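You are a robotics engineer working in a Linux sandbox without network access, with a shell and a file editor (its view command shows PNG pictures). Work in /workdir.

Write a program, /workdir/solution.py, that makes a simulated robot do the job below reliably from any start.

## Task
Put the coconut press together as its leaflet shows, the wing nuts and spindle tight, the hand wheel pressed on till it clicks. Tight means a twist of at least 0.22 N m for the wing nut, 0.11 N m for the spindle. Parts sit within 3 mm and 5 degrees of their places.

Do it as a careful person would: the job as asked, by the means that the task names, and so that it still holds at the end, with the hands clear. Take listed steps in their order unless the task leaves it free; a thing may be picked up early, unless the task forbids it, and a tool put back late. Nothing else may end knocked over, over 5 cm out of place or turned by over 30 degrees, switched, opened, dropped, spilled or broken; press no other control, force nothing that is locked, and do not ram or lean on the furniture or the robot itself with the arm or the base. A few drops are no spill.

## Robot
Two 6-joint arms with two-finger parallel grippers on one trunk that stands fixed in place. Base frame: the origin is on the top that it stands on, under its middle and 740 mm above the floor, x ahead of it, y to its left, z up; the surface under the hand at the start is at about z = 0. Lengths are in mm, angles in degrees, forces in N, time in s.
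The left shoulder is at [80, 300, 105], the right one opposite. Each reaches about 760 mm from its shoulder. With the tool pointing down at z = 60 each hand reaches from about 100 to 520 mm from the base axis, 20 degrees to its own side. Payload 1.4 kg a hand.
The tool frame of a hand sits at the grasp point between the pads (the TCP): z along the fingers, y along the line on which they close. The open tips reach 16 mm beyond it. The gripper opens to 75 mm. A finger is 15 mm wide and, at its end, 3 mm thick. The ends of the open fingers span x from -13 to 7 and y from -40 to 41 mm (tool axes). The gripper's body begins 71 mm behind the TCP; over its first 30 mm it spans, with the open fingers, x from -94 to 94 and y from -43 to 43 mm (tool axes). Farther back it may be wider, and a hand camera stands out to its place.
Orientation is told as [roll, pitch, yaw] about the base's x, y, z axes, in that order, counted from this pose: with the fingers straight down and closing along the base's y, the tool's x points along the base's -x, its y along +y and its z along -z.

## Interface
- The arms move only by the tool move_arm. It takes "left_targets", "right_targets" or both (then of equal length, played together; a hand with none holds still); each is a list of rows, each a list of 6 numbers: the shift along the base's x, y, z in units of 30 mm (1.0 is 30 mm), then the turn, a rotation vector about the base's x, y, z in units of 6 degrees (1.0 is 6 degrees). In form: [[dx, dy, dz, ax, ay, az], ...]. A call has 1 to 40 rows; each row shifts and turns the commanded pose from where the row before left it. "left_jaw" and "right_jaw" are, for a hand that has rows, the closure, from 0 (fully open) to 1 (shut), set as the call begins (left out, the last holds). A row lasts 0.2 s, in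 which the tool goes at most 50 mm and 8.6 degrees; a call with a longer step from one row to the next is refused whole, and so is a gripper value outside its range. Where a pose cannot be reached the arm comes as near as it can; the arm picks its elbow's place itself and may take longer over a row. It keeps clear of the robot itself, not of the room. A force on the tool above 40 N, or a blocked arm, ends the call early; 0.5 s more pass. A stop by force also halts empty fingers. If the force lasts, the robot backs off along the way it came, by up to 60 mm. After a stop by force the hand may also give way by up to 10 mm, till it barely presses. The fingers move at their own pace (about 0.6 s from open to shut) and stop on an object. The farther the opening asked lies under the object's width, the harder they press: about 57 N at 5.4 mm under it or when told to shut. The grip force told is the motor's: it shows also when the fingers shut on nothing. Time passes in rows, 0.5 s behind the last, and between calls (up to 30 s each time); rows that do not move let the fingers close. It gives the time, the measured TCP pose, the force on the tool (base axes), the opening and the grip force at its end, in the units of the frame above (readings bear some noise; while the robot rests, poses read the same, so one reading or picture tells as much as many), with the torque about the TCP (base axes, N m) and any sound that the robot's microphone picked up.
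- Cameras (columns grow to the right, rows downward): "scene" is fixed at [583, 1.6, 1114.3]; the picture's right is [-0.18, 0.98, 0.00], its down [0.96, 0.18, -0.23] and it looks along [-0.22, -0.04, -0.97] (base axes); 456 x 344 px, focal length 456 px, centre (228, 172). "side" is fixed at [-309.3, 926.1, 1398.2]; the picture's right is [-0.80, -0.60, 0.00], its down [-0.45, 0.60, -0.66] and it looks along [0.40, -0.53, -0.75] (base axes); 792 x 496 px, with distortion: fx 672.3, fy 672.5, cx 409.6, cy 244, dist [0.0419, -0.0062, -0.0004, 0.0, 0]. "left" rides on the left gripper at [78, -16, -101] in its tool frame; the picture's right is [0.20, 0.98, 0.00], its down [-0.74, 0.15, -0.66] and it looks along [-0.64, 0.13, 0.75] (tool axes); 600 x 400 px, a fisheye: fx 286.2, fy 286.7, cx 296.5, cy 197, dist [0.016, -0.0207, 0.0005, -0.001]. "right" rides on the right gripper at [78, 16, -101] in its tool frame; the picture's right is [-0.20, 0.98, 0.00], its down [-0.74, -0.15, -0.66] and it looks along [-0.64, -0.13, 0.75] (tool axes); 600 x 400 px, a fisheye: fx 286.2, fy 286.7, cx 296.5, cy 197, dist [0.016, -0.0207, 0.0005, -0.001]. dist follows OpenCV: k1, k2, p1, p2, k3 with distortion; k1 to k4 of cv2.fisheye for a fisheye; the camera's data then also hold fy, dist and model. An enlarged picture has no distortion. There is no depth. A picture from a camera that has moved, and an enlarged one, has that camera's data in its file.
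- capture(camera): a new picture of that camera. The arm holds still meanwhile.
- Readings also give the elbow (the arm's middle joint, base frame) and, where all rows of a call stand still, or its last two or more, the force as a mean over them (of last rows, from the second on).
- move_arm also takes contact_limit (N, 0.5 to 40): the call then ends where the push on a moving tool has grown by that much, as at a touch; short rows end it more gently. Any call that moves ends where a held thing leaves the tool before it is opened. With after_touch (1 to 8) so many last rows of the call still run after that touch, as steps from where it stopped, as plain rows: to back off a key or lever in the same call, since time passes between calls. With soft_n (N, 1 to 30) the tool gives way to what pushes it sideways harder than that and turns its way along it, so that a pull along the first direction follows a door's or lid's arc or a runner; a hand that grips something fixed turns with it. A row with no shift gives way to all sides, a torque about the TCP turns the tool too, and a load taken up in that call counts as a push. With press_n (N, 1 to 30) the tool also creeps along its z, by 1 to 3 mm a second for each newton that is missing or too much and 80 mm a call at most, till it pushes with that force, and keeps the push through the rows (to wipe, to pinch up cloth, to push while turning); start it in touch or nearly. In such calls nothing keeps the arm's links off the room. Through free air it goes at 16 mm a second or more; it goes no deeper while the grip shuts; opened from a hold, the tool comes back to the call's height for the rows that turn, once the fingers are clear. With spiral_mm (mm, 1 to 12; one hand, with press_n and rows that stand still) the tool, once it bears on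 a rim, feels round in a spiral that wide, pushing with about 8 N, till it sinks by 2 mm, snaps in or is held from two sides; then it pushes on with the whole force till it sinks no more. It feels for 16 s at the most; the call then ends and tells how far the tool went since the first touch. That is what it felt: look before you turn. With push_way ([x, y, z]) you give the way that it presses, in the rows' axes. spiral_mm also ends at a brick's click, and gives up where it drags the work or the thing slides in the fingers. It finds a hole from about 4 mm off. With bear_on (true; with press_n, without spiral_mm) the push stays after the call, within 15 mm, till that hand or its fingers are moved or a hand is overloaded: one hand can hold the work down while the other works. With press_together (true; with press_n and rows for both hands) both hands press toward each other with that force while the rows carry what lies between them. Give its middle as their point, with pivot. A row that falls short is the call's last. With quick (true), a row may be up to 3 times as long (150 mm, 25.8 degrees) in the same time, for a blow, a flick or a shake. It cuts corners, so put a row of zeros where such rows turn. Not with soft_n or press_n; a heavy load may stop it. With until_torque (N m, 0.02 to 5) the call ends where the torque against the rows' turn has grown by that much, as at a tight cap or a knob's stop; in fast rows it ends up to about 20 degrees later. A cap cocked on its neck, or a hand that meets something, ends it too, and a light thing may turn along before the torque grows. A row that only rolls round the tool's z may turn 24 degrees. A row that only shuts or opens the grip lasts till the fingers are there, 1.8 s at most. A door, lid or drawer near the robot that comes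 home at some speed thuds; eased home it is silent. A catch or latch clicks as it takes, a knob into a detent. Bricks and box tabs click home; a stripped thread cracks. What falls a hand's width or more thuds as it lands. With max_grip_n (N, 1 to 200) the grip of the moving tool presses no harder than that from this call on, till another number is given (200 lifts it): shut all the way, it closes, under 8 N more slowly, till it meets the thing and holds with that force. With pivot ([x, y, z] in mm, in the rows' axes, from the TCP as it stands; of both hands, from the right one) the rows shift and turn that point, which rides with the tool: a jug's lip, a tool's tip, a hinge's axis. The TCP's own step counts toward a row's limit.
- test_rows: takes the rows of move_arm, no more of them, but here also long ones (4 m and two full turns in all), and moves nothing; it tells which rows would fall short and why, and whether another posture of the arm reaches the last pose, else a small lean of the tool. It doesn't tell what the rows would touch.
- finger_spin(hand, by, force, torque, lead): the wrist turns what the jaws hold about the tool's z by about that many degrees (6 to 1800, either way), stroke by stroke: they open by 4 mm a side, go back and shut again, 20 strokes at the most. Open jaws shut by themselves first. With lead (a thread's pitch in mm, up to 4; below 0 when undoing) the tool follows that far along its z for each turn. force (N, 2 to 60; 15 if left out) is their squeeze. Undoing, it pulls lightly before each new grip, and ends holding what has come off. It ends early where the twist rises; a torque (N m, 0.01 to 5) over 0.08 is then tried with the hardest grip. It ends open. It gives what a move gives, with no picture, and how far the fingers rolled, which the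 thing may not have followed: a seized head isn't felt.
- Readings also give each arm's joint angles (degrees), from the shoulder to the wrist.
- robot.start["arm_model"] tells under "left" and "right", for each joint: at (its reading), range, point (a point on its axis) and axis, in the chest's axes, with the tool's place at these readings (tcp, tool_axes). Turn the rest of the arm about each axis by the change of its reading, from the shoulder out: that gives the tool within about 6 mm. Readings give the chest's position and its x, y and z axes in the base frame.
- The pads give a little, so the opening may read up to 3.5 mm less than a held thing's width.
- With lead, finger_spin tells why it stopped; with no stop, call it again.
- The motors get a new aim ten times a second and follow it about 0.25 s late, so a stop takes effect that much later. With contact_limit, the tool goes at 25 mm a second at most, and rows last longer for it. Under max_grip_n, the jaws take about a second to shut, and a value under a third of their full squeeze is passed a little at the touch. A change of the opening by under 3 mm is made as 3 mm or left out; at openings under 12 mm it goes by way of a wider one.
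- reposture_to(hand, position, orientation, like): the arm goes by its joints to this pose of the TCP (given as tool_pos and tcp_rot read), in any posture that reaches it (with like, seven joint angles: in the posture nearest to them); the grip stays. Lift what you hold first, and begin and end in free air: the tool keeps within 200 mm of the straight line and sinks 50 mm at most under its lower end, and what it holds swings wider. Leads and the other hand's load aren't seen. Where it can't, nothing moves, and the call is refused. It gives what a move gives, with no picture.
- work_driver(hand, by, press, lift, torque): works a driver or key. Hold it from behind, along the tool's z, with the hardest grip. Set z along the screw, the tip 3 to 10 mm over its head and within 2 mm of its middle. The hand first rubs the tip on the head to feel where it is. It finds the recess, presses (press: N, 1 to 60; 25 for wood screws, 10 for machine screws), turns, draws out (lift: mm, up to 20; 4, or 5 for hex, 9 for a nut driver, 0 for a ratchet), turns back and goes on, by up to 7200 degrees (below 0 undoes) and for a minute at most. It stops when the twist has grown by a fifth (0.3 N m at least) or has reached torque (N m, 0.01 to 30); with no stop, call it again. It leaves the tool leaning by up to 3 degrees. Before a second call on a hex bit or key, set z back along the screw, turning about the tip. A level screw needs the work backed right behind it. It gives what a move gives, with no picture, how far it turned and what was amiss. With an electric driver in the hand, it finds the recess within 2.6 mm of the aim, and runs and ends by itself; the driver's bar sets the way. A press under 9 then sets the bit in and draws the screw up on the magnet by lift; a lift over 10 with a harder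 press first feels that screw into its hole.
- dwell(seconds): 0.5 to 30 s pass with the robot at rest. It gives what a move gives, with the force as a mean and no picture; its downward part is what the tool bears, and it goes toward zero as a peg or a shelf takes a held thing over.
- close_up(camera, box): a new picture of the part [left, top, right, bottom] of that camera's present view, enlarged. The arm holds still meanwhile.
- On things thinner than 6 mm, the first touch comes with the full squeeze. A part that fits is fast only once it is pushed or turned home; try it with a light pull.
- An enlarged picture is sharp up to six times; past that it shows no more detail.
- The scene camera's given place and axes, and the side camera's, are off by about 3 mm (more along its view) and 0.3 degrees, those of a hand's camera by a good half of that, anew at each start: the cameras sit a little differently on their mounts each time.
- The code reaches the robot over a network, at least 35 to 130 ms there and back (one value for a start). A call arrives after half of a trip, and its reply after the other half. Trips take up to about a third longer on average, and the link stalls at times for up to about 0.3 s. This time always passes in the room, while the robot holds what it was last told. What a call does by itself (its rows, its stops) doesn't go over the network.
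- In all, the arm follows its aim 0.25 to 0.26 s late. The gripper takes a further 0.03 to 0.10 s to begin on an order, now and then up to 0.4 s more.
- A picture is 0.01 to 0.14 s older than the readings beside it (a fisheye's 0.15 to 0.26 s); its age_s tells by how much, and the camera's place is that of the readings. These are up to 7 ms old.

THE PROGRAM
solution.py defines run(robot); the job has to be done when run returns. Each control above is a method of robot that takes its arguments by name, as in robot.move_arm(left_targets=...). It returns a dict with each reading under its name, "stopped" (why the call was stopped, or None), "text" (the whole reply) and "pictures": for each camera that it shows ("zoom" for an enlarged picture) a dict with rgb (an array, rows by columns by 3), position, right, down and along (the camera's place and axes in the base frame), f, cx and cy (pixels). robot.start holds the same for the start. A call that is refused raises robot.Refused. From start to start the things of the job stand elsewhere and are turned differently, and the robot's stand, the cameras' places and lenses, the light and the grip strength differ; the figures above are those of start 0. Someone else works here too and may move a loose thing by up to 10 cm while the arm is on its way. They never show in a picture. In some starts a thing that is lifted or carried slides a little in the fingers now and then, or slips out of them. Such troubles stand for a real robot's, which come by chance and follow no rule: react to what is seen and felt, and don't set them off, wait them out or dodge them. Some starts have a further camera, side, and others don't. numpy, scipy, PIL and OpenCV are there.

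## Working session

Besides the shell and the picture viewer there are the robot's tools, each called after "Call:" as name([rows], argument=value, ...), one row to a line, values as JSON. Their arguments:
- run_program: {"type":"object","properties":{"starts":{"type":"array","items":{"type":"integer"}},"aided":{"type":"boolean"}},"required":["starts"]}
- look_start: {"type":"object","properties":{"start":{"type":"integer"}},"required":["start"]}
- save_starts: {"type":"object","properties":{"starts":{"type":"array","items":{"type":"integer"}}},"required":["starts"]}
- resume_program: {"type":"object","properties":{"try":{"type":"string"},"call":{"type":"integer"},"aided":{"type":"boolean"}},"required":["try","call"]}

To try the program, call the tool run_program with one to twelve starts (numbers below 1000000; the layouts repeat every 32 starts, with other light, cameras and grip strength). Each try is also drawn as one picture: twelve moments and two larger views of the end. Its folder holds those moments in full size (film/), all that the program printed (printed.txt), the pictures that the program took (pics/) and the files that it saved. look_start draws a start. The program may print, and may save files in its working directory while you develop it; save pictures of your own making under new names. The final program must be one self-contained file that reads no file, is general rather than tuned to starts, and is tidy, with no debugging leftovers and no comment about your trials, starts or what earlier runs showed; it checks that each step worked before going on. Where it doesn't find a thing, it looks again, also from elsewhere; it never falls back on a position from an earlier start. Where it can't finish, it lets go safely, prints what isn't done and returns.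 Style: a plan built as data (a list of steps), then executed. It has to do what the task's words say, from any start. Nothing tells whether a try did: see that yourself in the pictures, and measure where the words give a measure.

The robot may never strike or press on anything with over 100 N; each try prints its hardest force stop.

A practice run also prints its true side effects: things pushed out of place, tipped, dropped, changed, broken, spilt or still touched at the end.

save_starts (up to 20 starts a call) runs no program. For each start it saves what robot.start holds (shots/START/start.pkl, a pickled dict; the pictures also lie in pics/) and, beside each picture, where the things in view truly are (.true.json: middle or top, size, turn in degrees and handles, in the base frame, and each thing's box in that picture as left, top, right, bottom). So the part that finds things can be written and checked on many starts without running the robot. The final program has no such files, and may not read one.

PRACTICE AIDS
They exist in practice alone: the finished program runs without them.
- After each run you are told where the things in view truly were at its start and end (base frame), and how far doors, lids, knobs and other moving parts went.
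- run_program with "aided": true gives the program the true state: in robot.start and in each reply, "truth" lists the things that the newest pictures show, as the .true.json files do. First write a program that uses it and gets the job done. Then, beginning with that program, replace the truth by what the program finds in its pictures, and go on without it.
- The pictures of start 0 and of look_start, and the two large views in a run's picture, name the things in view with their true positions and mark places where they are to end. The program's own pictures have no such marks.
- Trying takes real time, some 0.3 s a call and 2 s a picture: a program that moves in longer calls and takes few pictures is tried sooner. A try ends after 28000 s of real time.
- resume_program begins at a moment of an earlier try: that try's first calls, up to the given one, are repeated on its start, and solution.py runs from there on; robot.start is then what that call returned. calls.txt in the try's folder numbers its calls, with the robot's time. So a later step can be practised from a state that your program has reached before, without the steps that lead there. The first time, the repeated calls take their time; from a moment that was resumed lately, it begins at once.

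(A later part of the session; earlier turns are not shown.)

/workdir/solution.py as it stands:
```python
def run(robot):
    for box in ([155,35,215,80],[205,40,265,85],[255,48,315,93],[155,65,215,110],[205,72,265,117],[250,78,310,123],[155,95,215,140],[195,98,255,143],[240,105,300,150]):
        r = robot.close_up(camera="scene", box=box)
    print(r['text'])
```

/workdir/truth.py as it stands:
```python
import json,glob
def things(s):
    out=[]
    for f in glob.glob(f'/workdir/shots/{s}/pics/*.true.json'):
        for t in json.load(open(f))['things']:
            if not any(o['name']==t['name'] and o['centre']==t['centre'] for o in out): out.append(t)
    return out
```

```bash
cd /workdir; python3 - <<'EOF'
import pickle,numpy as np
for s in range(32):
    d=pickle.load(open(f'shots/{s}/start.pkl','rb'))
    p=d['pictures']; c=p['scene']
    print(s,np.round(d['left_tool_pos']).astype(int),np.round(d['right_tool_pos']).astype(int),'sc',c['position'].astype(int),int(c['f']),c.get('model',''),'side',p['side']['position'].astype(int) if 'side' in p else None, p['left']['rgb'].shape[:2],p['left']['f'],p['left'].get('model'), d['arm_model']['left']['point'][0],d['chest position'][2])
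EOF
python3 - <<'EOF'
from PIL import Image
import glob
fs=sorted(glob.glob('runs/003_start0/pics/*zoom*.png'))
W=Image.new('RGB',(456*3,344))
for i,f in enumerate(fs[3:6]):
    W.paste(Image.open(f),(456*(i%3),344*(i//3)))
W.save('/tmp/m.png')
EOF
```

```text
0 [398 292 116] [ 236 -494  122] sc [ 583    1 1114] 456  side [-309  926 1398] (400, 600) 286.2 fisheye [60.0, 300.0, -40.9] 105.1
1 [399 293 125] [ 188 -630  112] sc [  24 -358 1166] 377  side [-704 1476 1385] (400, 600) 286.2 fisheye [60.0, 300.0, -40.9] 105.0
2 [401 293 115] [ 401 -292  122] sc [ 15 572 882] 317  side [-568  791 1423] (400, 600) 286.2 fisheye [60.0, 300.0, -40.9] 105.2
3 [399 293 116] [ 399 -292  122] sc [  -1 -291 1164] 436  side [-544 -841 1567] (400, 600) 286.2 fisheye [60.0, 300.0, -40.9] 105.2
4 [399 292 120] [ 181 -528  125] sc [-117  -82 1466] 472  side [-318  941 1433] (400, 600) 286.2 fisheye [60.0, 300.0, -40.9] 105.1
5 [399 291 115] [ 399 -293  122] sc [ 105  200 1105] 432  side [ -80 -903  974] (400, 600) 286.2 fisheye [60.0, 300.0, -40.9] 105.1
6 [399 292 114] [ 399 -293  122] sc [ -29  228 1063] 429  side [-545 -839 1374] (400, 600) 286.2 fisheye [60.0, 300.0, -40.9] 104.8
7 [399 292 114] [ 188 -626  117] sc [-163 -269 1528] 472  side [  50 -879  967] (400, 600) 286.2 fisheye [60.0, 300.0, -40.9] 104.9
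8 [400 293 115] [ 400 -292  122] sc [ 609  -45 1489] 472  side [  58 -528  963] (400, 600) 286.2 fisheye [60.0, 300.0, -40.9] 104.9
9 [400 293 117] [ 159 -543  122] sc [   5 -265 1100] 403  side [ -47  427 1282] (400, 600) 286.2 fisheye [60.0, 300.0, -40.9] 105.0
10 [399 293 117] [ 398 -294  123] sc [ 166 -473 1096] 304  side [-348  643 1005] (400, 600) 286.2 fisheye [60.0, 300.0, -40.9] 104.9
11 [398 293 120] [ 162 -535  124] sc [-141 -228 1463] 472  side [  101 -1023   733] (400, 600) 286.2 fisheye [60.0, 300.0, -40.9] 105.0
12 [400 293 116] [ 399 -292  123] sc [ 447  330 1124] 353  side [-108  724 1247] (400, 600) 286.2 fisheye [60.0, 300.0, -40.9] 105.0
13 [400 292 115] [ 400 -292  122] sc [-163   50 1398] 472  side [-317 -928  976] (400, 600) 286.2 fisheye [60.0, 300.0, -40.9] 105.0
14 [399 292 116] [ 400 -293  123] sc [ 520   60 1169] 420  side [-229 -888  943] (400, 600) 286.2 fisheye [60.0, 300.0, -40.9] 104.9
15 [400 292 116] [ 400 -292  122] sc [  25  196 1160] 462  side [-396  674 1217] (400, 600) 286.2 fisheye [60.0, 300.0, -40.9] 105.0
16 [399 292 116] [ 400 -292  122] sc [  96  106 1098] 433  side [590 682 889] (400, 600) 286.2 fisheye [60.0, 300.0, -40.9] 105.0
17 [399 292 116] [ 400 -293  122] sc [-108  -64 1393] 472  side [407 646 972] (400, 600) 286.2 fisheye [60.0, 300.0, -40.9] 105.1
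18 [399 292 116] [ 400 -292  123] sc [  38  222 1461] 472  side [ 11 978 424] (400, 600) 286.2 fisheye [60.0, 300.0, -40.9] 104.9
19 [401 292 116] [ 400 -293  123] sc [ 435  196 1134] 371  side [-117 -721 1153] (400, 600) 286.2 fisheye [60.0, 300.0, -40.9] 105.0
20 [397 292 116] [ 400 -292  122] sc [ 535 -143 1497] 472  side [-485 -886 1439] (400, 600) 286.2 fisheye [60.0, 300.0, -40.9] 105.1
21 [398 292 116] [ 191 -629  116] sc [ 294  -74 1191] 314  side [-176  413  819] (400, 600) 286.2 fisheye [60.0, 300.0, -40.9] 105.2
22 [401 292 115] [ 400 -293  123] sc [ -68 -234 1222] 369  side [-432  614  711] (400, 600) 286.2 fisheye [60.0, 300.0, -40.9] 104.9
23 [400 292 116] [ 400 -293  123] sc [ 273 -245 1478] 472  side [-138  552 1260] (400, 600) 286.2 fisheye [60.0, 300.0, -40.9] 104.9
24 [400 293 114] [ 199 -518  125] sc [ 271  -66 1155] 451  side [-37 855 997] (400, 600) 286.2 fisheye [60.0, 300.0, -40.9] 105.1
25 [399 292 116] [ 400 -292  123] sc [-91   9 631] 224  side [-215  679 1195] (400, 600) 286.2 fisheye [60.0, 300.0, -40.9] 105.1
26 [399 291 115] [ 400 -293  122] sc [ 481  262 1125] 329  side [-179  509  883] (400, 600) 286.2 fisheye [60.0, 300.0, -40.9] 105.0
27 [400 291 114] [ 400 -292  122] sc [  66   47 1098] 355  side [-308 -747 1597] (400, 600) 286.2 fisheye [60.0, 300.0, -40.9] 105.1
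28 [400 292 116] [ 399 -293  123] sc [ 268 -433 1089] 309  side [-158   59 1417] (400, 600) 286.2 fisheye [60.0, 300.0, -40.9] 104.8
29 [398 292 115] [ 401 -293  122] sc [ 486 -298 1486] 446  side [ 40 510 907] (400, 600) 286.2 fisheye [60.0, 300.0, -40.9] 105.0
30 [400 292 116] [ 399 -292  122] sc [  90  228 1110] 373  side [-521 -877 1320] (400, 600) 286.2 fisheye [60.0, 300.0, -40.9] 105.1
31 [399 292 115] [ 400 -292  122] sc [  -3  150 1099] 440  side [220 708 952] (400, 600) 286.2 fisheye [60.0, 300.0, -40.9] 105.1
```

View /tmp/m.png

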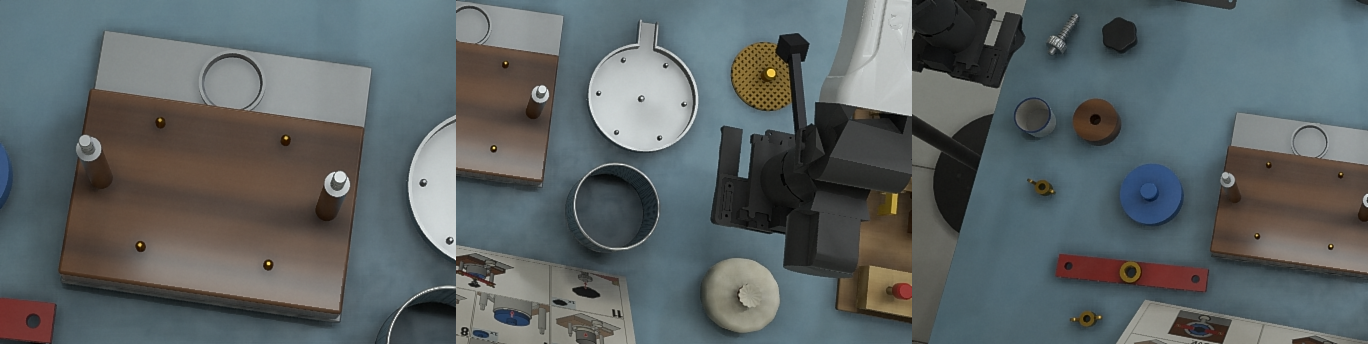

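```bash
mkdir -p /workdir/dev && cd /workdir && mv truth.py dev/ && cat > dev/base0.py <<'EOF'
import numpy as np, pickle, time
from scipy.spatial.transform import Rotation as Rot
R0=np.diag([-1.,1,-1])
def rpy2R(a): return Rot.from_euler('xyz',a,degrees=True).as_matrix()@R0
def R2rpy(R): return Rot.from_matrix(R@R0).as_euler('xyz',degrees=True)
class Log:
    def __init__(s,robot):
        s.r=robot; s.log=[('start',{},s.strip(robot.start))]; s.last=dict(robot.start); s.start=robot.start; s.Refused=robot.Refused
    def strip(s,r): return r
    def __getattr__(s,n):
        def f(**k):
            r=getattr(s.r,n)(**k); s.log.append((n,k,r)); s.last.update(r); return r
        return f
    def save(s): pickle.dump(s.log,open('log.pkl','wb'))
def pose(r,h): return np.array(r[h+'_tool_pos'],float),rpy2R(r[h+'_tcp_rot'])
def rows(dp,dR,step=40,rstep=8,n=None):
    rv=np.degrees(Rot.from_matrix(dR).as_rotvec())
    n=n or max(1,int(np.ceil(max(np.linalg.norm(dp)/step,np.linalg.norm(rv)/rstep))))
    return [list(map(float,np.r_[dp/30/n,rv/6/n]))]*n
def goto(rb,h,p,rpy,**k):
    p0,Rc=pose(rb.last,h)
    return rb.move_arm(**{h+'_targets':rows(np.array(p)-p0,rpy2R(rpy)@Rc.T)},**k)
def show(r,h): print(r['time'],r[h+'_tool_pos'],r[h+'_tcp_rot'],r[h+'_joint angles'],r[h+'_force'],r['stopped'])
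EOF
cat dev/base0.py > solution.py; cat >> solution.py <<'EOF'
def run(robot):
    rb=Log(robot); h='left'
    try:
        for dz in (50,70,100):
            print(rb.test_rows(left_targets=[[-100/30,0,dz/30,0,0,0]])['text'])
        t=time.time()
        r=rb.move_arm(left_targets=[[0]*6]); print(r['text'],r.keys(),list(r['pictures']),time.time()-t)
        for i in range(2): show(rb.move_arm(left_targets=[[0]*6]),h)
        show(rb.move_arm(left_targets=[[-1,0,0.5,0,0,0]]*2),h)
        for i in range(2): show(rb.move_arm(left_targets=[[0]*6]),h)
        for ax in range(3):
          for sg in (1,-1):
            print('axis',ax,sg)
            for i in range(6):
                v=[0]*6; v[ax]=sg*1.5/30
                r=rb.move_arm(left_targets=[v]); print(r[h+'_tool_pos'],r[h+'_tcp_rot'],r[h+'_force'])
        print(time.time()-t)
    finally: rb.save()
EOF
```

```text
(no output)
```

Call:
run_program(starts=[0])

```text
start 0: the program ran to its end; ended at 33 s after 45 calls; force stops 0; side effects: none; picture: runs/005_start0/film.png
truly, at the start (base frame, mm): press stand middle [360.0, -46.0, 91.0], turned -88.0 degrees; drip pan middle [319.0, 173.0, 10.0], turned -87.0 degrees; sieve disc middle [278.0, 321.0, 11.0], turned 144.0 degrees; pulp bag middle [545.0, 313.0, 33.0], turned -112.0 degrees; press cylinder middle [477.0, 151.0, 44.0], turned -4.0 degrees; piston middle [401.0, -257.0, 23.0], turned -3.0 degrees; crossbar middle [514.0, -261.0, 11.0], turned -85.0 degrees; enamel beaker middle [322.0, -446.0, 19.0], turned 90.0 degrees; wing nut middle [418.0, -414.0, 12.0], turned -105.0 degrees; wing nut middle [588.0, -306.0, 12.0], turned -75.0 degrees; spindle middle [185.0, -444.0, 12.0], turned -134.0 degrees; hand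 wheel middle [173.0, -358.0, 13.0], turned -73.0 degrees; spindle block middle [310.0, -360.0, 14.0], turned 90.0 degrees; cross divider middle [340.0, 466.0, 35.0], turned 0.0 degrees; locking peg middle [510.0, 475.0, 46.0], turned 90.0 degrees; end wall middle [340.0, 508.0, 35.0], turned 0.0 degrees
truly, at the end (base frame, mm): press stand middle [360.0, -46.0, 91.0], turned -88.0 degrees; drip pan middle [319.0, 173.0, 10.0], turned -87.0 degrees; sieve disc middle [278.0, 321.0, 11.0], turned 144.0 degrees; pulp bag middle [545.0, 313.0, 33.0], turned -112.0 degrees; press cylinder middle [477.0, 151.0, 44.0], turned -4.0 degrees; piston middle [401.0, -257.0, 23.0], turned -3.0 degrees; crossbar middle [514.0, -261.0, 11.0], turned -85.0 degrees; enamel beaker middle [322.0, -446.0, 19.0], turned 90.0 degrees; wing nut middle [418.0, -414.0, 12.0], turned -105.0 degrees; wing nut middle [588.0, -306.0, 12.0], turned -75.0 degrees; spindle middle [185.0, -444.0, 12.0], turned -134.0 degrees; hand wheel middle [173.0, -358.0, 13.0], turned -73.0 degrees; spindle block middle [310.0, -360.0, 14.0], turned 90.0 degrees; cross divider middle [340.0, 466.0, 35.0], turned 0.0 degrees; end wall middle [340.0, 508.0, 35.0], turned 0.0 degrees; locking peg middle [510.0, 475.0, 46.0], turned 90.0 degrees
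.6, 24.7, 0.0, 76.5, 79.0, 88.7, 0.9] [0.0, -0.6, 0.0] None
3.5 [345.9, 292.9, 145.6] [-1.3, -1.1, 0.4] [0.5, 11.8, 0.0, 86.7, 80.4, 88.7, 0.9] [5.8, 0.1, 3.7] None
4.3 [344.5, 292.6, 144.6] [-1.3, -0.7, 0.4] [0.5, 11.8, 0.0, 86.9, 80.5, 88.7, 0.9] [4.7, -1.1, 3.2] None
5.0 [344.4, 292.6, 144.6] [-1.3, -0.7, 0.4] [0.5, 11.8, 0.0, 86.9, 80.5, 88.7, 0.9] [5.1, 0.8, 3.8] None
axis 0 1
[344.3, 292.7, 144.6] [-1.3, -0.7, 0.4] [3.5, -1.1, 1.7]
[344.1, 292.4, 144.7] [-1.3, -0.6, 0.3] [0.1, -0.2, -1.3]
[343.8, 292.3, 144.8] [-1.3, -0.5, 0.3] [-1.5, -0.8, -0.4]
[342.9, 292.2, 144.9] [-1.3, -0.3, 0.3] [-5.2, -0.6, -3.7]
[343.2, 292.5, 145.3] [-1.3, -0.3, 0.3] [-6.6, 0.1, -4.3]
[343.8, 292.9, 145.2] [-1.3, -0.3, 0.4] [-6.6, 0.7, -5.1]
axis 0 -1
[343.8, 292.8, 145.2] [-1.3, -0.3, 0.3] [-5.6, -0.1, -3.6]
[343.8, 292.6, 145.2] [-1.3, -0.3, 0.3] [-3.6, -0.4, -1.6]
[343.8, 292.9, 145.1] [-1.3, -0.3, 0.4] [-1.8, -1.1, -1.4]
[343.7, 292.4, 145.1] [-1.3, -0.4, 0.3] [0.0, 0.0, 0.3]
[343.6, 292.5, 145.0] [-1.3, -0.4, 0.3] [2.7, 0.2, 1.8]
[343.0, 292.2, 144.9] [-1.3, -0.3, 0.3] [3.9, 0.1, 2.8]
axis 1 1
[342.8, 293.4, 144.8] [-1.3, -0.3, 0.4] [4.1, -0.8, 1.4]
[342.8, 293.8, 144.7] [-1.3, -0.3, 0.5] [4.1, -0.8, 2.1]
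[343.0, 295.6, 144.7] [-1.3, -0.3, 0.7] [3.3, -1.1, 1.9]
[342.9, 296.6, 144.7] [-1.3, -0.2, 0.7] [3.7, 0.3, 1.5]
[342.8, 298.6, 144.6] [-1.3, -0.2, 0.7] [3.9, -0.1, 1.1]
[342.5, 299.2, 144.6] [-1.3, -0.2, 0.7] [1.8, -0.8, 1.6]
axis 1 -1
[342.5, 299.4, 144.6] [-1.3, -0.2, 0.6] [3.1, -0.4, 1.4]
[342.5, 299.0, 144.6] [-1.3, -0.2, 0.6] [2.8, -1.2, 1.0]
[342.6, 298.0, 144.8] [-1.3, -0.2, 0.4] [1.9, 0.5, 0.9]
[342.5, 297.9, 144.8] [-1.3, -0.2, 0.4] [2.0, 1.4, 1.6]
[342.5, 297.2, 144.7] [-1.3, -0.2, 0.2] [2.1, 0.9, 0.6]
[342.6, 295.5, 144.6] [-1.3, -0.2, 0.0] [4.2, 1.3, 2.2]
axis 2 1
[342.5, 295.5, 144.6] [-1.3, -0.2, 0.1] [2.1, 0.8, -0.7]
[341.5, 295.2, 144.9] [-1.3, 0.0, 0.1] [1.2, 1.1, -0.4]
[340.7, 295.4, 145.3] [-1.3, 0.3, 0.1] [0.2, 0.8, -1.7]
[338.9, 295.5, 145.4] [-1.3, 0.7, 0.1] [-1.6, 0.8, -2.7]
[337.7, 295.2, 146.6] [-1.3, 1.0, 0.1] [-2.0, 0.6, -4.1]
[337.5, 295.3, 147.5] [-1.3, 1.0, 0.1] [-2.2, 0.8, -5.3]
axis 2 -1
[337.6, 295.2, 148.0] [-1.3, 0.9, 0.1] [-0.3, 1.2, -3.2]
[337.8, 295.2, 147.9] [-1.3, 0.9, 0.0] [-0.4, 0.6, -1.1]
[337.9, 295.2, 147.9] [-1.3, 0.9, 0.0] [0.9, 1.1, -1.0]
[337.9, 295.1, 147.8] [-1.3, 0.8, 0.0] [3.6, 1.4, 2.0]
[337.9, 295.0, 147.8] [-1.3, 0.8, 0.1] [5.0, 1.4, 2.6]
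[337.7, 295.0, 147.2] [-1.3, 0.9, 0.1] [5.3, 1.8, 2.4]
18.262469053268433
```

```bash
cd /workdir; d=$(ls -d runs/* | tail -1); ls $d $d/pics | head -30; cat $d/printed.txt
```

```text
runs/005_start0:
calls.txt
film
film.png
log.pkl
pics
printed.txt
solution.py

runs/005_start0/pics:
000_left.json
000_left.png
000_right.json
000_right.png
000_scene.json
000_scene.png
000_side.json
000_side.png
every row is in reach
left hand would fall short: row 1 (row 1: joint 4 at its end (1 is at the shoulder); short by 11.0 mm and 0.0 degrees; no clear posture reaches the last pose from here; it does with the tool turned by [11.0, -11.0, 0.0] degrees about the base axes)
left hand would fall short: row 1 (row 1: joint 4 at its end (1 is at the shoulder); short by 60.0 mm and 0.0 degrees; no clear posture reaches the last pose from here; it does with the tool turned by [11.0, -11.0, 0.0] degrees about the base axes)
time: 1.0
left_tool_pos: [397.5, 292.2, 116.1]
left_tcp_rot: [-1.3, 0.2, 0.3]
left_force: [-0.7, -0.6, -0.2]
left_mean force: [-0.06, -0.15, 0.03]
left_ft_torque: [-0.02, 0.0, -0.02]
left_finger_gap: 74.9
left_grip_force: 0.0
left_joint angles: [0.6, 24.7, 0.0, 76.5, 79.0, 88.7, 0.9]
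left_elbow: [190.0, 299.0, 344.8]
right_tool_pos: [236.1, -494.1, 121.9]
right_tcp_rot: [0.7, 1.1, -1.0]
right_force: [0.7, 0.3, 0.3]
right_mean force: [-0.09, -0.41, 0.46]
right_ft_torque: [0.03, 0.03, -0.01]
right_finger_gap: 74.9
right_grip_force: 0.0
right_joint angles: [-41.4, 5.9, 0.0, 99.4, 76.0, 90.2, -40.5]
right_elbow: [95.1, -331.1, 367.9]
left joints allow a turn about the tool's z of: [120.0, -120.0]
chest position: [0.0, 0.0, 105.1]
chest axes: [[1.0, 0.0, 0.0], [0.0, 1.0, 0.0], [0.0, 0.0, 1.0]] dict_keys(['stopped', 'text', 'time', 'left_tool_pos', 'left_tcp_rot', 'left_force', 'left_mean force', 'left_ft_torque', 'left_finger_gap', 'left_grip_force', 'left_joint angles', 'left_elbow', 'right_tool_pos', 'right_tcp_rot', 'right_force', 'right_mean force', 'right_ft_torque', 'right_finger_gap', 'right_grip_force', 'right_joint angles', 'right_elbow', "left joints allow a turn about the tool's z of", 'chest position', 'chest axes', 'pictures']) [] 0.3765377998352051
1.8 [397.5, 292.2, 116.1] [-1.3, 0.2, 0.3] [0.6, 24.7, 0.0, 76.5, 79.0, 88.7, 0.9] [0.0, 0.7, -0.1] None
2.5 [397.5, 292.3, 116.1] [-1.3, 0.2, 0.3] [0.6, 24.7, 0.0, 76.5, 79.0, 88.7, 0.9] [0.0, -0.6, 0.0] None
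3.5 [345.9, 292.9, 145.6] [-1.3, -1.1, 0.4] [0.5, 11.8, 0.0, 86.7, 80.4, 88.7, 0.9] [5.8, 0.1, 3.7] None
4.3 [344.5, 292.6, 144.6] [-1.3, -0.7, 0.4] [0.5, 11.8, 0.0, 86.9, 80.5, 88.7, 0.9] [4.7, -1.1, 3.2] None
5.0 [344.4, 292.6, 144.6] [-1.3, -0.7, 0.4] [0.5, 11.8, 0.0, 86.9, 80.5, 88.7, 0.9] [5.1, 0.8, 3.8] None
axis 0 1
[344.3, 292.7, 144.6] [-1.3, -0.7, 0.4] [3.5, -1.1, 1.7]
[344.1, 292.4, 144.7] [-1.3, -0.6, 0.3] [0.1, -0.2, -1.3]
[343.8, 292.3, 144.8] [-1.3, -0.5, 0.3] [-1.5, -0.8, -0.4]
[342.9, 292.2, 144.9] [-1.3, -0.3, 0.3] [-5.2, -0.6, -3.7]
[343.2, 292.5, 145.3] [-1.3, -0.3, 0.3] [-6.6, 0.1, -4.3]
[343.8, 292.9, 145.2] [-1.3, -0.3, 0.4] [-6.6, 0.7, -5.1]
axis 0 -1
[343.8, 292.8, 145.2] [-1.3, -0.3, 0.3] [-5.6, -0.1, -3.6]
[343.8, 292.6, 145.2] [-1.3, -0.3, 0.3] [-3.6, -0.4, -1.6]
[343.8, 292.9, 145.1] [-1.3, -0.3, 0.4] [-1.8, -1.1, -1.4]
[343.7, 292.4, 145.1] [-1.3, -0.4, 0.3] [0.0, 0.0, 0.3]
[343.6, 292.5, 145.0] [-1.3, -0.4, 0.3] [2.7, 0.2, 1.8]
[343.0, 292.2, 144.9] [-1.3, -0.3, 0.3] [3.9, 0.1, 2.8]
axis 1 1
[342.8, 293.4, 144.8] [-1.3, -0.3, 0.4] [4.1, -0.8, 1.4]
[342.8, 293.8, 144.7] [-1.3, -0.3, 0.5] [4.1, -0.8, 2.1]
[343.0, 295.6, 144.7] [-1.3, -0.3, 0.7] [3.3, -1.1, 1.9]
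[342.9, 296.6, 144.7] [-1.3, -0.2, 0.7] [3.7, 0.3, 1.5]
[342.8, 298.6, 144.6] [-1.3, -0.2, 0.7] [3.9, -0.1, 1.1]
[342.5, 299.2, 144.6] [-1.3, -0.2, 0.7] [1.8, -0.8, 1.6]
axis 1 -1
[342.5, 299.4, 144.6] [-1.3, -0.2, 0.6] [3.1, -0.4, 1.4]
[342.5, 299.0, 144.6] [-1.3, -0.2, 0.6] [2.8, -1.2, 1.0]
[342.6, 298.0, 144.8] [-1.3, -0.2, 0.4] [1.9, 0.5, 0.9]
[342.5, 297.9, 144.8] [-1.3, -0.2, 0.4] [2.0, 1.4, 1.6]
[342.5, 297.2, 144.7] [-1.3, -0.2, 0.2] [2.1, 0.9, 0.6]
[342.6, 295.5, 144.6] [-1.3, -0.2, 0.0] [4.2, 1.3, 2.2]
axis 2 1
[342.5, 295.5, 144.6] [-1.3, -0.2, 0.1] [2.1, 0.8, -0.7]
[341.5, 295.2, 144.9] [-1.3, 0.0, 0.1] [1.2, 1.1, -0.4]
[340.7, 295.4, 145.3] [-1.3, 0.3, 0.1] [0.2, 0.8, -1.7]
[338.9, 295.5, 145.4] [-1.3, 0.7, 0.1] [-1.6, 0.8, -2.7]
[337.7, 295.2, 146.6] [-1.3, 1.0, 0.1] [-2.0, 0.6, -4.1]
[337.5, 295.3, 147.5] [-1.3, 1.0, 0.1] [-2.2, 0.8, -5.3]
axis 2 -1
[337.6, 295.2, 148.0] [-1.3, 0.9, 0.1] [-0.3, 1.2, -3.2]
[337.8, 295.2, 147.9] [-1.3, 0.9, 0.0] [-0.4, 0.6, -1.1]
[337.9, 295.2, 147.9] [-1.3, 0.9, 0.0] [0.9, 1.1, -1.0]
[337.9, 295.1, 147.8] [-1.3, 0.8, 0.0] [3.6, 1.4, 2.0]
[337.9, 295.0, 147.8] [-1.3, 0.8, 0.1] [5.0, 1.4, 2.6]
[337.7, 295.0, 147.2] [-1.3, 0.9, 0.1] [5.3, 1.8, 2.4]
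18.262469053268433
```

```bash
cd /workdir
python3 - <<'EOF'
import pickle,numpy as np
np.set_printoptions(precision=2,suppress=True)
for s in (0,1,9):
  d=pickle.load(open(f'shots/{s}/start.pkl','rb'))
  for h in('left','right'):
    m=d['arm_model'][h]; P=np.array(m['point']); A=np.array(m['axis']); at=m['at']
    up=P[3]-P[1]; fo=P[4]-P[3]
    ang=lambda v:np.degrees(np.arctan2(v@np.cross(A[1],[0,0,1]),v[2]))
    M=np.stack([A[5],-A[6]],1); t=np.linalg.lstsq(M,P[6]-P[5],rcond=None)[0]; W=P[5]+t[0]*A[5]
    T=np.array(m['tool_axes']); 
    print(h,np.linalg.norm(up),np.linalg.norm(fo),np.linalg.norm(W-P[4]),'ang',ang(up)-at[1],ang(fo)-at[1]-at[3],(ang(W-P[4])-at[1]-at[3]-at[4])%360,'tcp',T@(np.array(m['tcp'])-W),'W lat',(W-P[0])@A[1], at[0],at[5],at[6], A[5]@np.cross(A[1],[0,0,1]),A[6][2])
EOF
```

```text
left 264.0365315633426 252.16381580234702 73.9465886756145 ang 0.012075183445038107 -13.758300353412324 359.97812142975954 tcp [ 43.97  -0.05 166.39] W lat 0.0365599999999775 0.52 88.74 0.88 1.00008281 0.9998
right 264.07606858630714 252.23659528307945 73.95992258661225 ang 0.0015523364378138282 -13.743318492680231 359.9805589794986 tcp [ 44.03   0.   166.33] W lat -0.03695817990261219 -41.41 90.19 -40.46 -0.99973382 -0.9998
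left 264.02893780796074 252.2239877569142 73.97635082510196 ang 0.008263957371408281 -13.76734203449844 0.025742543201886292 tcp [ 44.     0.02 166.38] W lat -0.059100000000011775 0.6 89.15 1.08 0.99991026 0.9999
right 264.0036742168563 252.2409562303473 73.98570531286293 ang -0.0022839433322694447 -13.762312331140222 0.001283687183956772 tcp [ 44.    -0.02 166.26] W lat -0.05261999999998741 -62.5 89.98 -61.18 -1.00002824 -1.0
left 264.064689044181 252.2491427141032 73.99013749883026 ang -0.0013325734089164598 -13.746758642168544 0.07176300561090443 tcp [ 43.94   0.09 166.25] W lat -0.06302598289817718 0.5 88.82 1.13 0.99997396 0.9998
right 264.04198529779313 252.29738405302578 73.95443119238952 ang 0.003063835378388724 -13.74917541415347 0.005994830932536388 tcp [ 44.03  -0.   166.3 ] W lat -0.0056300000000097045 -58.98 91.13 -58.17 -0.99991477 -0.9998
```

```bash
cd /workdir && cat >> dev/base0.py <<'EOF'
def Rx(a): c,s=np.cos(np.radians(a)),np.sin(np.radians(a)); return np.array([[1,0,0],[0,c,-s],[0,s,c]])
def Ry(a): c,s=np.cos(np.radians(a)),np.sin(np.radians(a)); return np.array([[c,0,s],[0,1,0],[-s,0,c]])
def Rz(a): c,s=np.cos(np.radians(a)),np.sin(np.radians(a)); return np.array([[c,-s,0],[s,c,0],[0,0,1]])
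BASE={'left':np.array([60,300,105.]),'right':np.array([60,-300,105.])}
L1,L2,L3,BEND,OFF=264.0,252.25,73.98,13.755,np.array([44,0,166.33])
def fk(h,q,full=False):
    Z=Rz(q[0]); u=lambda a:Z@Ry(a)[:,2]
    S=BASE[h]+Z[:,0]*20; E=S+L1*u(q[1]); P=E+L2*u(q[1]+q[2]-BEND); ph=q[1]+q[2]+q[3]; W=P+L3*u(ph)
    A=Z@Ry(ph); R=A@Rx(q[4])@Rz(q[5]); p=W+R@OFF
    if full:
        ax=np.array([[0,0,1],Z[:,1],Z[:,1],Z[:,1],A[:,0],R[:,2]]); pt=np.array([BASE[h],S,E,P,W,W])
        return p,R,np.vstack([np.cross(ax,p-pt).T,ax.T])
    return p,R
def ik(h,p,R):
    W=p-R@OFF-BASE[h]; q0=np.degrees(np.arctan2(W[1],W[0])); M=Rz(-q0)@R
    q4=np.degrees(np.arcsin(-M[1,2])); ph=np.degrees(np.arctan2(M[0,2],M[2,2]))%360; q5=np.degrees(np.arctan2(M[1,0],M[1,1]))
    r=np.hypot(W[0],W[1])-20-L3*np.sin(np.radians(ph)); z=W[2]-L3*np.cos(np.radians(ph))
    c=(r*r+z*z-L1*L1-L2*L2)/(2*L1*L2)
    if abs(c)>1: return None
    e=np.arccos(c); q1=np.degrees(np.arctan2(r,z)-np.arctan2(L2*np.sin(e),L1+L2*np.cos(e))); q2=np.degrees(e)+BEND
    return np.array([q0,q1,q2,ph-q1-q2,q4,q5])
def qread(r,h):
    j=r[h+'_joint angles']; s=1 if h=='right' else -1
    return np.array([s*j[0],j[1],j[3],j[4],s*(j[5]-90),s*j[6]])
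EOF
cat dev/base0.py > solution.py; cat >> solution.py <<'EOF'
def run(robot):
    rb=Log(robot); rng=np.random.default_rng(1); H=('left','right')
    cmd={h:ik(h,*pose(rb.last,h)) for h in H}; rec=[]
    def go(qs,still=1):
        k={}; d={}
        for h in H:
            p0,Ra=fk(h,cmd[h]); p1,Rb=fk(h,qs[h]); d[h]=(p1-p0,Rb@Ra.T)
        n=max(len(rows(*d[h])) for h in H)
        for h in H:
            rr=[]
            for i in range(n):
                p0,Ra=fk(h,cmd[h]+(qs[h]-cmd[h])*i/n); p1,Rb=fk(h,cmd[h]+(qs[h]-cmd[h])*(i+1)/n); rr+=rows(p1-p0,Rb@Ra.T,n=1)
            k[h+'_targets']=rr+[[0]*6]*still; cmd[h]=qs[h].copy()
        r=rb.move_arm(**k); rec.append((dict(cmd),r))
    try:
        go(dict(cmd),2)
        for base in ([-10,20,70,65,0,0],[-20,45,40,60,10,40],[0,0,80,70,-10,-40]):
            b={'left':np.array(base,float),'right':np.array(base,float)*[-1,1,1,1,-1,-1]}
            go(b,2)
            for sg in (1,-1,1):
                for i in range(10): go({h:cmd[h]+sg*0.4 for h in H},0)
            go(dict(cmd),3)
            for i in range(12): go({h:b[h]+rng.normal(0,2,6) for h in H},i%3)
    finally:
        rb.save(); pickle.dump(rec,open('rec.pkl','wb'))
EOF
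```

```text
(no output)
```

Call:
run_program(starts=[3])

```text
start 3: the program ran to its end; ended at 128 s after 133 calls; force stops 0; side effects: none; picture: runs/006_start3/film.png
truly, at the start (base frame, mm): press stand middle [387.0, -66.0, 91.0], turned -85.0 degrees; drip pan middle [166.0, 69.0, 10.0], turned 163.0 degrees; sieve disc middle [222.0, 350.0, 11.0], turned -30.0 degrees; pulp bag middle [395.0, 337.0, 33.0], turned -54.0 degrees; press cylinder middle [357.0, 173.0, 44.0], turned -65.0 degrees; piston middle [300.0, -255.0, 23.0], turned -90.0 degrees; crossbar middle [597.0, -394.0, 11.0], turned 96.0 degrees; enamel beaker middle [202.0, -433.0, 19.0], turned -97.0 degrees; wing nut middle [214.0, -297.0, 12.0], turned -11.0 degrees; wing nut middle [202.0, -142.0, 12.0], turned 10.0 degrees; spindle middle [475.0, -356.0, 12.0], turned -162.0 degrees; hand wheel middle [429.0, -239.0, 13.0], turned 113.0 degrees; spindle block middle [310.0, -360.0, 14.0], turned 90.0 degrees; cross divider middle [340.0, 466.0, 35.0], turned 0.0 degrees; locking peg middle [510.0, 475.0, 46.0], turned 90.0 degrees; end wall middle [340.0, 508.0, 35.0], turned 0.0 degrees
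truly, at the end (base frame, mm): press stand middle [387.0, -66.0, 91.0], turned -85.0 degrees; drip pan middle [166.0, 69.0, 10.0], turned 163.0 degrees; sieve disc middle [222.0, 350.0, 11.0], turned -30.0 degrees; pulp bag middle [395.0, 337.0, 33.0], turned -54.0 degrees; press cylinder middle [357.0, 173.0, 44.0], turned -65.0 degrees; piston middle [300.0, -255.0, 23.0], turned -90.0 degrees; crossbar middle [597.0, -394.0, 11.0], turned 96.0 degrees; enamel beaker middle [202.0, -433.0, 19.0], turned -97.0 degrees; wing nut middle [214.0, -297.0, 12.0], turned -11.0 degrees; wing nut middle [202.0, -142.0, 12.0], turned 10.0 degrees; spindle middle [475.0, -356.0, 12.0], turned -162.0 degrees; hand wheel middle [429.0, -239.0, 13.0], turned 113.0 degrees; spindle block middle [310.0, -360.0, 14.0], turned 90.0 degrees; cross divider middle [340.0, 466.0, 35.0], turned 0.0 degrees; locking peg middle [510.0, 475.0, 46.0], turned 90.0 degrees; end wall middle [340.0, 508.0, 35.0], turned 0.0 degrees
```

```bash
cd /workdir; d=$(ls -d runs/* | tail -1); cat > /tmp/a.py <<EOF
import sys; sys.path.insert(0,'/workdir/dev')
from base0 import *
np.set_printoptions(precision=2,suppress=True,linewidth=200)
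rec=pickle.load(open('$d/rec.pkl','rb'))
h='left'
print(np.std([ik(h,*pose(r,h))-qread(r,h) for c,r in rec],0))
for i,(c,r) in enumerate(rec[:46]):
    q=ik(h,*pose(r,h)); J=fk(h,q,True)[2]; tau=J.T@np.r_[np.array(r.get(h+'_mean force',r[h+'_force']))/1000,r[h+'_ft_torque']]
    if i<2 or i>31 or i%2: print(i,q-c[h],tau)
EOF
python3 /tmp/a.py
```

```text
[0.04 0.07 0.12 0.09 0.05 0.04]
0 [-0.01  0.05 -0.07  0.02  0.1   0.09] [-0.06 -0.02 -0.03 -0.    0.08 -0.03]
1 [ 0.21  1.62  0.83  1.34  0.9  -1.02] [ 0.21  1.43  0.96  0.13  0.01 -0.07]
3 [-0.27  0.78  0.13  0.28  0.26 -1.15] [-0.15 -0.38 -1.59 -1.4   0.11 -0.11]
5 [-0.34  0.05 -0.63 -0.51 -0.32 -0.89] [-0.45 -0.44 -1.03 -0.85  0.19 -0.11]
7 [-0.25 -0.71 -0.86 -1.1  -0.89 -1.04] [-0.17 -0.95 -1.23 -0.74  0.03 -0.12]
9 [-0.3  -1.46 -0.64 -1.23 -1.06 -0.74] [-0.42 -0.8  -0.6  -0.13  0.13 -0.14]
11 [-0.39 -1.49 -0.55 -1.24 -1.15 -1.11] [-0.46 -0.63 -0.01  0.33  0.13 -0.11]
13 [ 0.14 -0.59  0.13 -0.11 -0.36 -0.28] [-0.13 -0.2  -0.09  0.04  0.04 -0.01]
15 [0.46 0.18 0.87 0.68 0.42 0.45] [ 0.33  0.85  1.07  0.58 -0.18  0.05]
17 [0.41 0.97 0.89 1.43 1.   0.71] [-0.07  0.9   1.16  0.67  0.08  0.08]
19 [0.42 1.65 0.88 1.43 1.25 0.83] [ 0.68  1.41  1.16  0.31 -0.21  0.16]
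21 [0.43 2.1  0.79 1.43 1.2  1.06] [ 0.32  1.12  0.68  0.05 -0.08  0.14]
23 [-0.08  1.24  0.04  0.44  0.44  0.34] [ 0.55  0.11 -0.74 -0.81 -0.21  0.1 ]
25 [-0.27  0.46 -0.68 -0.35 -0.26 -0.45] [-0.49 -0.99 -1.91 -1.35  0.19 -0.1 ]
27 [-0.41 -0.25 -0.82 -1.   -0.93 -1.09] [-0.1  -0.65 -0.93 -0.61 -0.01 -0.11]
29 [-0.37 -1.08 -0.73 -1.22 -1.1  -0.8 ] [-0.23 -0.92 -0.8  -0.27  0.05 -0.16]
31 [-0.47 -1.53 -0.78 -1.27 -1.23 -1.09] [-0.4  -0.96 -0.69 -0.11  0.13 -0.12]
32 [-0.48 -1.51 -0.76 -1.22 -1.24 -1.1 ] [-0.24 -0.93 -0.53  0.03  0.09 -0.1 ]
33 [0.31 0.83 1.18 1.58 0.84 1.25] [ 0.11  1.44  1.8   1.01 -0.04  0.09]
34 [ 0.22  1.79  1.12 -1.31  1.26  0.9 ] [ 0.09  1.66  1.13  0.02 -0.01  0.12]
35 [ 0.2   1.35  0.19  1.04  0.6  -0.19] [ 0.24  0.27 -0.65 -0.8  -0.04  0.  ]
36 [-0.16  0.84 -0.32 -0.07  1.22  1.11] [ 0.11 -0.95 -2.01 -1.47  0.02  0.08]
37 [-0.16 -1.16 -0.29  0.86 -1.12  0.67] [-0.09 -1.16 -0.99 -0.23 -0.05  0.07]
38 [ 0.46  0.05  0.89  0.99 -0.09  0.55] [ 0.34  1.18  1.85  1.28 -0.16  0.05]
39 [ 0.32 -0.9  -0.35 -1.48  0.88  1.14] [ 0.04 -0.6  -0.59 -0.29  0.    0.12]
40 [ 0.09 -0.72  0.95  0.4  -0.44 -0.61] [-0.14  0.85  1.93  1.51  0.02 -0.07]
41 [ 0.28  0.48  1.49 -0.26  1.09 -0.91] [ 0.11  1.58  1.97  1.06  0.08 -0.08]
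42 [-0.04  0.71  0.08  0.12  0.28 -0.65] [-0.11  0.12  0.   -0.09  0.09 -0.12]
43 [ 0.17  1.28  1.22 -0.83 -1.34  0.89] [ 0.46  1.3   1.05  0.25 -0.32  0.12]
44 [ 0.17 -1.19 -0.81  1.17  1.02  0.71] [ 0.35 -0.99 -0.62  0.06 -0.07  0.11]
45 [ 0.02 -0.78 -0.2   1.08 -0.99 -1.01] [ 0.26  1.26  2.11  2.04 -0.17 -0.31]
```

```bash
cd /workdir && cat >> dev/base0.py <<'EOF'
import cv2
LO=np.array([-148,-88,2,-88,-88,-118.]); HI=np.array([148,118,175,88,88,118.])
BAND=np.array([0.35,1.5,0.8,1.3,1.1,1.0])
class Arm:
    def __init__(s,rb,h): s.rb=rb; s.h=h; s.cmd=s.q()
    def q(s): return ik(s.h,*pose(s.rb.last,s.h))
    def send(s,q,still=1,step=40,**k):
        h=s.h; n=1
        while True:
            P=[fk(h,s.cmd+(q-s.cmd)*i/n) for i in range(n+1)]
            rr=[rows(b[0]-a[0],b[1]@a[1].T,step=step) for a,b in zip(P,P[1:])]
            if max(map(len,rr))==1: break
            n+=1
        rr=[x[0] for x in rr]+[[0]*6]*still
        for i in range(0,len(rr),40): r=s.rb.move_arm(**{h+'_targets':rr[i:i+40]},**k)
        s.cmd=q.copy(); return r
    def go(s,p,R,**k):
        q=ik(s.h,np.array(p,float),R); assert q is not None and (q>LO).all() and (q<HI).all(),(p,q)
        return s.send(np.clip(q+BAND*np.clip((q-s.q())/0.3,-1,1),LO+.1,HI-.1),**k)
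def toolR(h,p,tilt=0,roll=0,side=0):
    d=np.array(p)-BASE[h]; return Rz(np.degrees(np.arctan2(d[1],d[0])))@Ry(180-tilt)@Rx(side)@Rz(roll)
def project(c,P):
    P=np.atleast_2d(P)-c['position']; x,y,z=P@c['right'],P@c['down'],P@c['along']
    if c.get('model')=='fisheye':
        r=np.hypot(x,y)+1e-9; t=np.arctan2(r,z); k=c['dist']; s=t*(1+k[0]*t**2+k[1]*t**4+k[2]*t**6+k[3]*t**8)/r; u,v=x*s,y*s
    else:
        u,v=x/z,y/z
        if 'dist' in c:
            k=c['dist']; r2=u*u+v*v; g=1+k[0]*r2+k[1]*r2**2+k[4]*r2**3; u,v=u*g+2*k[2]*u*v+k[3]*(r2+2*u*u),v*g+k[2]*(r2+2*v*v)+2*k[3]*u*v
    return np.stack([c['cx']+c['f']*u,c['cy']+c.get('fy',c['f'])*v],1)
def zoom(rb,name,cam,P,half):
    P=np.array(P,float); u=project(cam,P)[0]; H,W=cam['rgb'].shape[:2]
    h=half*cam['f']/np.linalg.norm(P-cam['position']); w=h*W/H
    b=[max(0,u[0]-w),max(0,u[1]-h),min(W,u[0]+w),min(H,u[1]+h)]
    return rb.close_up(camera=name,box=[int(x) for x in b])['pictures']['zoom']
EOF
cat dev/base0.py > solution.py; cat >> solution.py <<'EOF'
def run(robot):
    rb=Log(robot); A={h:Arm(rb,h) for h in BASE}
    T={'left':[(319,173,10,85),(278,321,11,55),(477,151,44,65),(545,313,33,55)],
       'right':[(185,-444,12,40),(173,-358,13,40),(310,-360,14,42),(322,-446,19,40),(418,-414,12,32),(401,-257,23,55),(514,-261,11,75)]}
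    try:
        for h in T:
            for x,y,z,half in T[h]:
                d=np.array([x,y,0.])-BASE[h]; d[2]=0; d/=np.linalg.norm(d)
                far=np.hypot(x-60,y-BASE[h][1])>400
                p=np.array([x,y,z*2+55.])+d*(-20 if far else 10); p[2]=max(p[2],85)
                R=toolR(h,p,20 if far else 5)
                p0,_=pose(rb.last,h)
                A[h].go(np.r_[p[:2],150],toolR(h,p,30)); A[h].go(p,R,still=3)
                c=rb.capture(camera=h)['pictures'][h]
                zoom(rb,h,c,(x,y,z),half*1.15)
            p=np.r_[BASE[h][:2]*1.15+[200,0],200]; A[h].go(p,toolR(h,p,30))
    finally:
        rb.save()
EOF
cat > dev/mont.py <<'EOF'
import sys,glob
from PIL import Image
def mont(fs,cols,out='/tmp/m.png',scale=1):
    ims=[Image.open(f) if isinstance(f,str) else Image.fromarray(f) for f in fs]
    w=int(max(i.width for i in ims)*scale); h=int(max(i.height for i in ims)*scale)
    W=Image.new('RGB',(w*cols,h*((len(ims)+cols-1)//cols)))
    for i,im in enumerate(ims): W.paste(im.resize((int(im.width*scale),int(im.height*scale)),Image.LANCZOS),(w*(i%cols),h*(i//cols)))
    W.save(out)
if __name__=='__main__': mont(sys.argv[3:],int(sys.argv[1]),scale=float(sys.argv[2]))
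EOF
```

```text
(no output)
```

Call:
run_program(starts=[0])

```text
start 0: the program ran to its end; ended at 48 s after 46 calls; force stops 0; side effects: none; picture: runs/007_start0/film.png
truly, at the start (base frame, mm): press stand middle [360.0, -46.0, 91.0], turned -88.0 degrees; drip pan middle [319.0, 173.0, 10.0], turned -87.0 degrees; sieve disc middle [278.0, 321.0, 11.0], turned 144.0 degrees; pulp bag middle [545.0, 313.0, 33.0], turned -112.0 degrees; press cylinder middle [477.0, 151.0, 44.0], turned -4.0 degrees; piston middle [401.0, -257.0, 23.0], turned -3.0 degrees; crossbar middle [514.0, -261.0, 11.0], turned -85.0 degrees; enamel beaker middle [322.0, -446.0, 19.0], turned 90.0 degrees; wing nut middle [418.0, -414.0, 12.0], turned -105.0 degrees; wing nut middle [588.0, -306.0, 12.0], turned -75.0 degrees; spindle middle [185.0, -444.0, 12.0], turned -134.0 degrees; hand wheel middle [173.0, -358.0, 13.0], turned -73.0 degrees; spindle block middle [310.0, -360.0, 14.0], turned 90.0 degrees; cross divider middle [340.0, 466.0, 35.0], turned 0.0 degrees; locking peg middle [510.0, 475.0, 46.0], turned 90.0 degrees; end wall middle [340.0, 508.0, 35.0], turned 0.0 degrees
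truly, at the end (base frame, mm): press stand middle [360.0, -46.0, 91.0], turned -88.0 degrees; drip pan middle [319.0, 173.0, 10.0], turned -87.0 degrees; sieve disc middle [278.0, 321.0, 11.0], turned 144.0 degrees; pulp bag middle [545.0, 313.0, 33.0], turned -112.0 degrees; press cylinder middle [477.0, 151.0, 44.0], turned -4.0 degrees; piston middle [401.0, -257.0, 23.0], turned -3.0 degrees; crossbar middle [514.0, -261.0, 11.0], turned -85.0 degrees; enamel beaker middle [322.0, -446.0, 19.0], turned 90.0 degrees; wing nut middle [418.0, -414.0, 12.0], turned -105.0 degrees; wing nut middle [588.0, -306.0, 12.0], turned -75.0 degrees; spindle middle [185.0, -444.0, 12.0], turned -134.0 degrees; hand wheel middle [173.0, -358.0, 13.0], turned -73.0 degrees; spindle block middle [310.0, -360.0, 14.0], turned 90.0 degrees; cross divider middle [340.0, 466.0, 35.0], turned 0.0 degrees; end wall middle [340.0, 508.0, 35.0], turned 0.0 degrees; cross divider middle [340.0, 550.0, 35.0], turned 0.0 degrees
truly, parts that move: floor fan vanes turns from 0 (shut) to 180 (open) degrees: 0 at the start, 0 to 0 on the way, 0 at the end
```

```bash
cd /workdir; d=$(ls -d runs/* | tail -1); echo $d; python3 dev/mont.py 3 1 $d/pics/*zoom.png; cat $(ls $d/pics/*zoom.json | head -1)
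```

```text
runs/007_start0
{"position": [242.1, 190.5, 176.2], "right": [0.24, 0.9708, -0.0006], "down": [0.6912, -0.1705, 0.7022], "along": [0.6816, -0.1689, -0.712], "f": 220.1, "cx": 294.6, "cy": 402.3, "age_s": 0.247}
```

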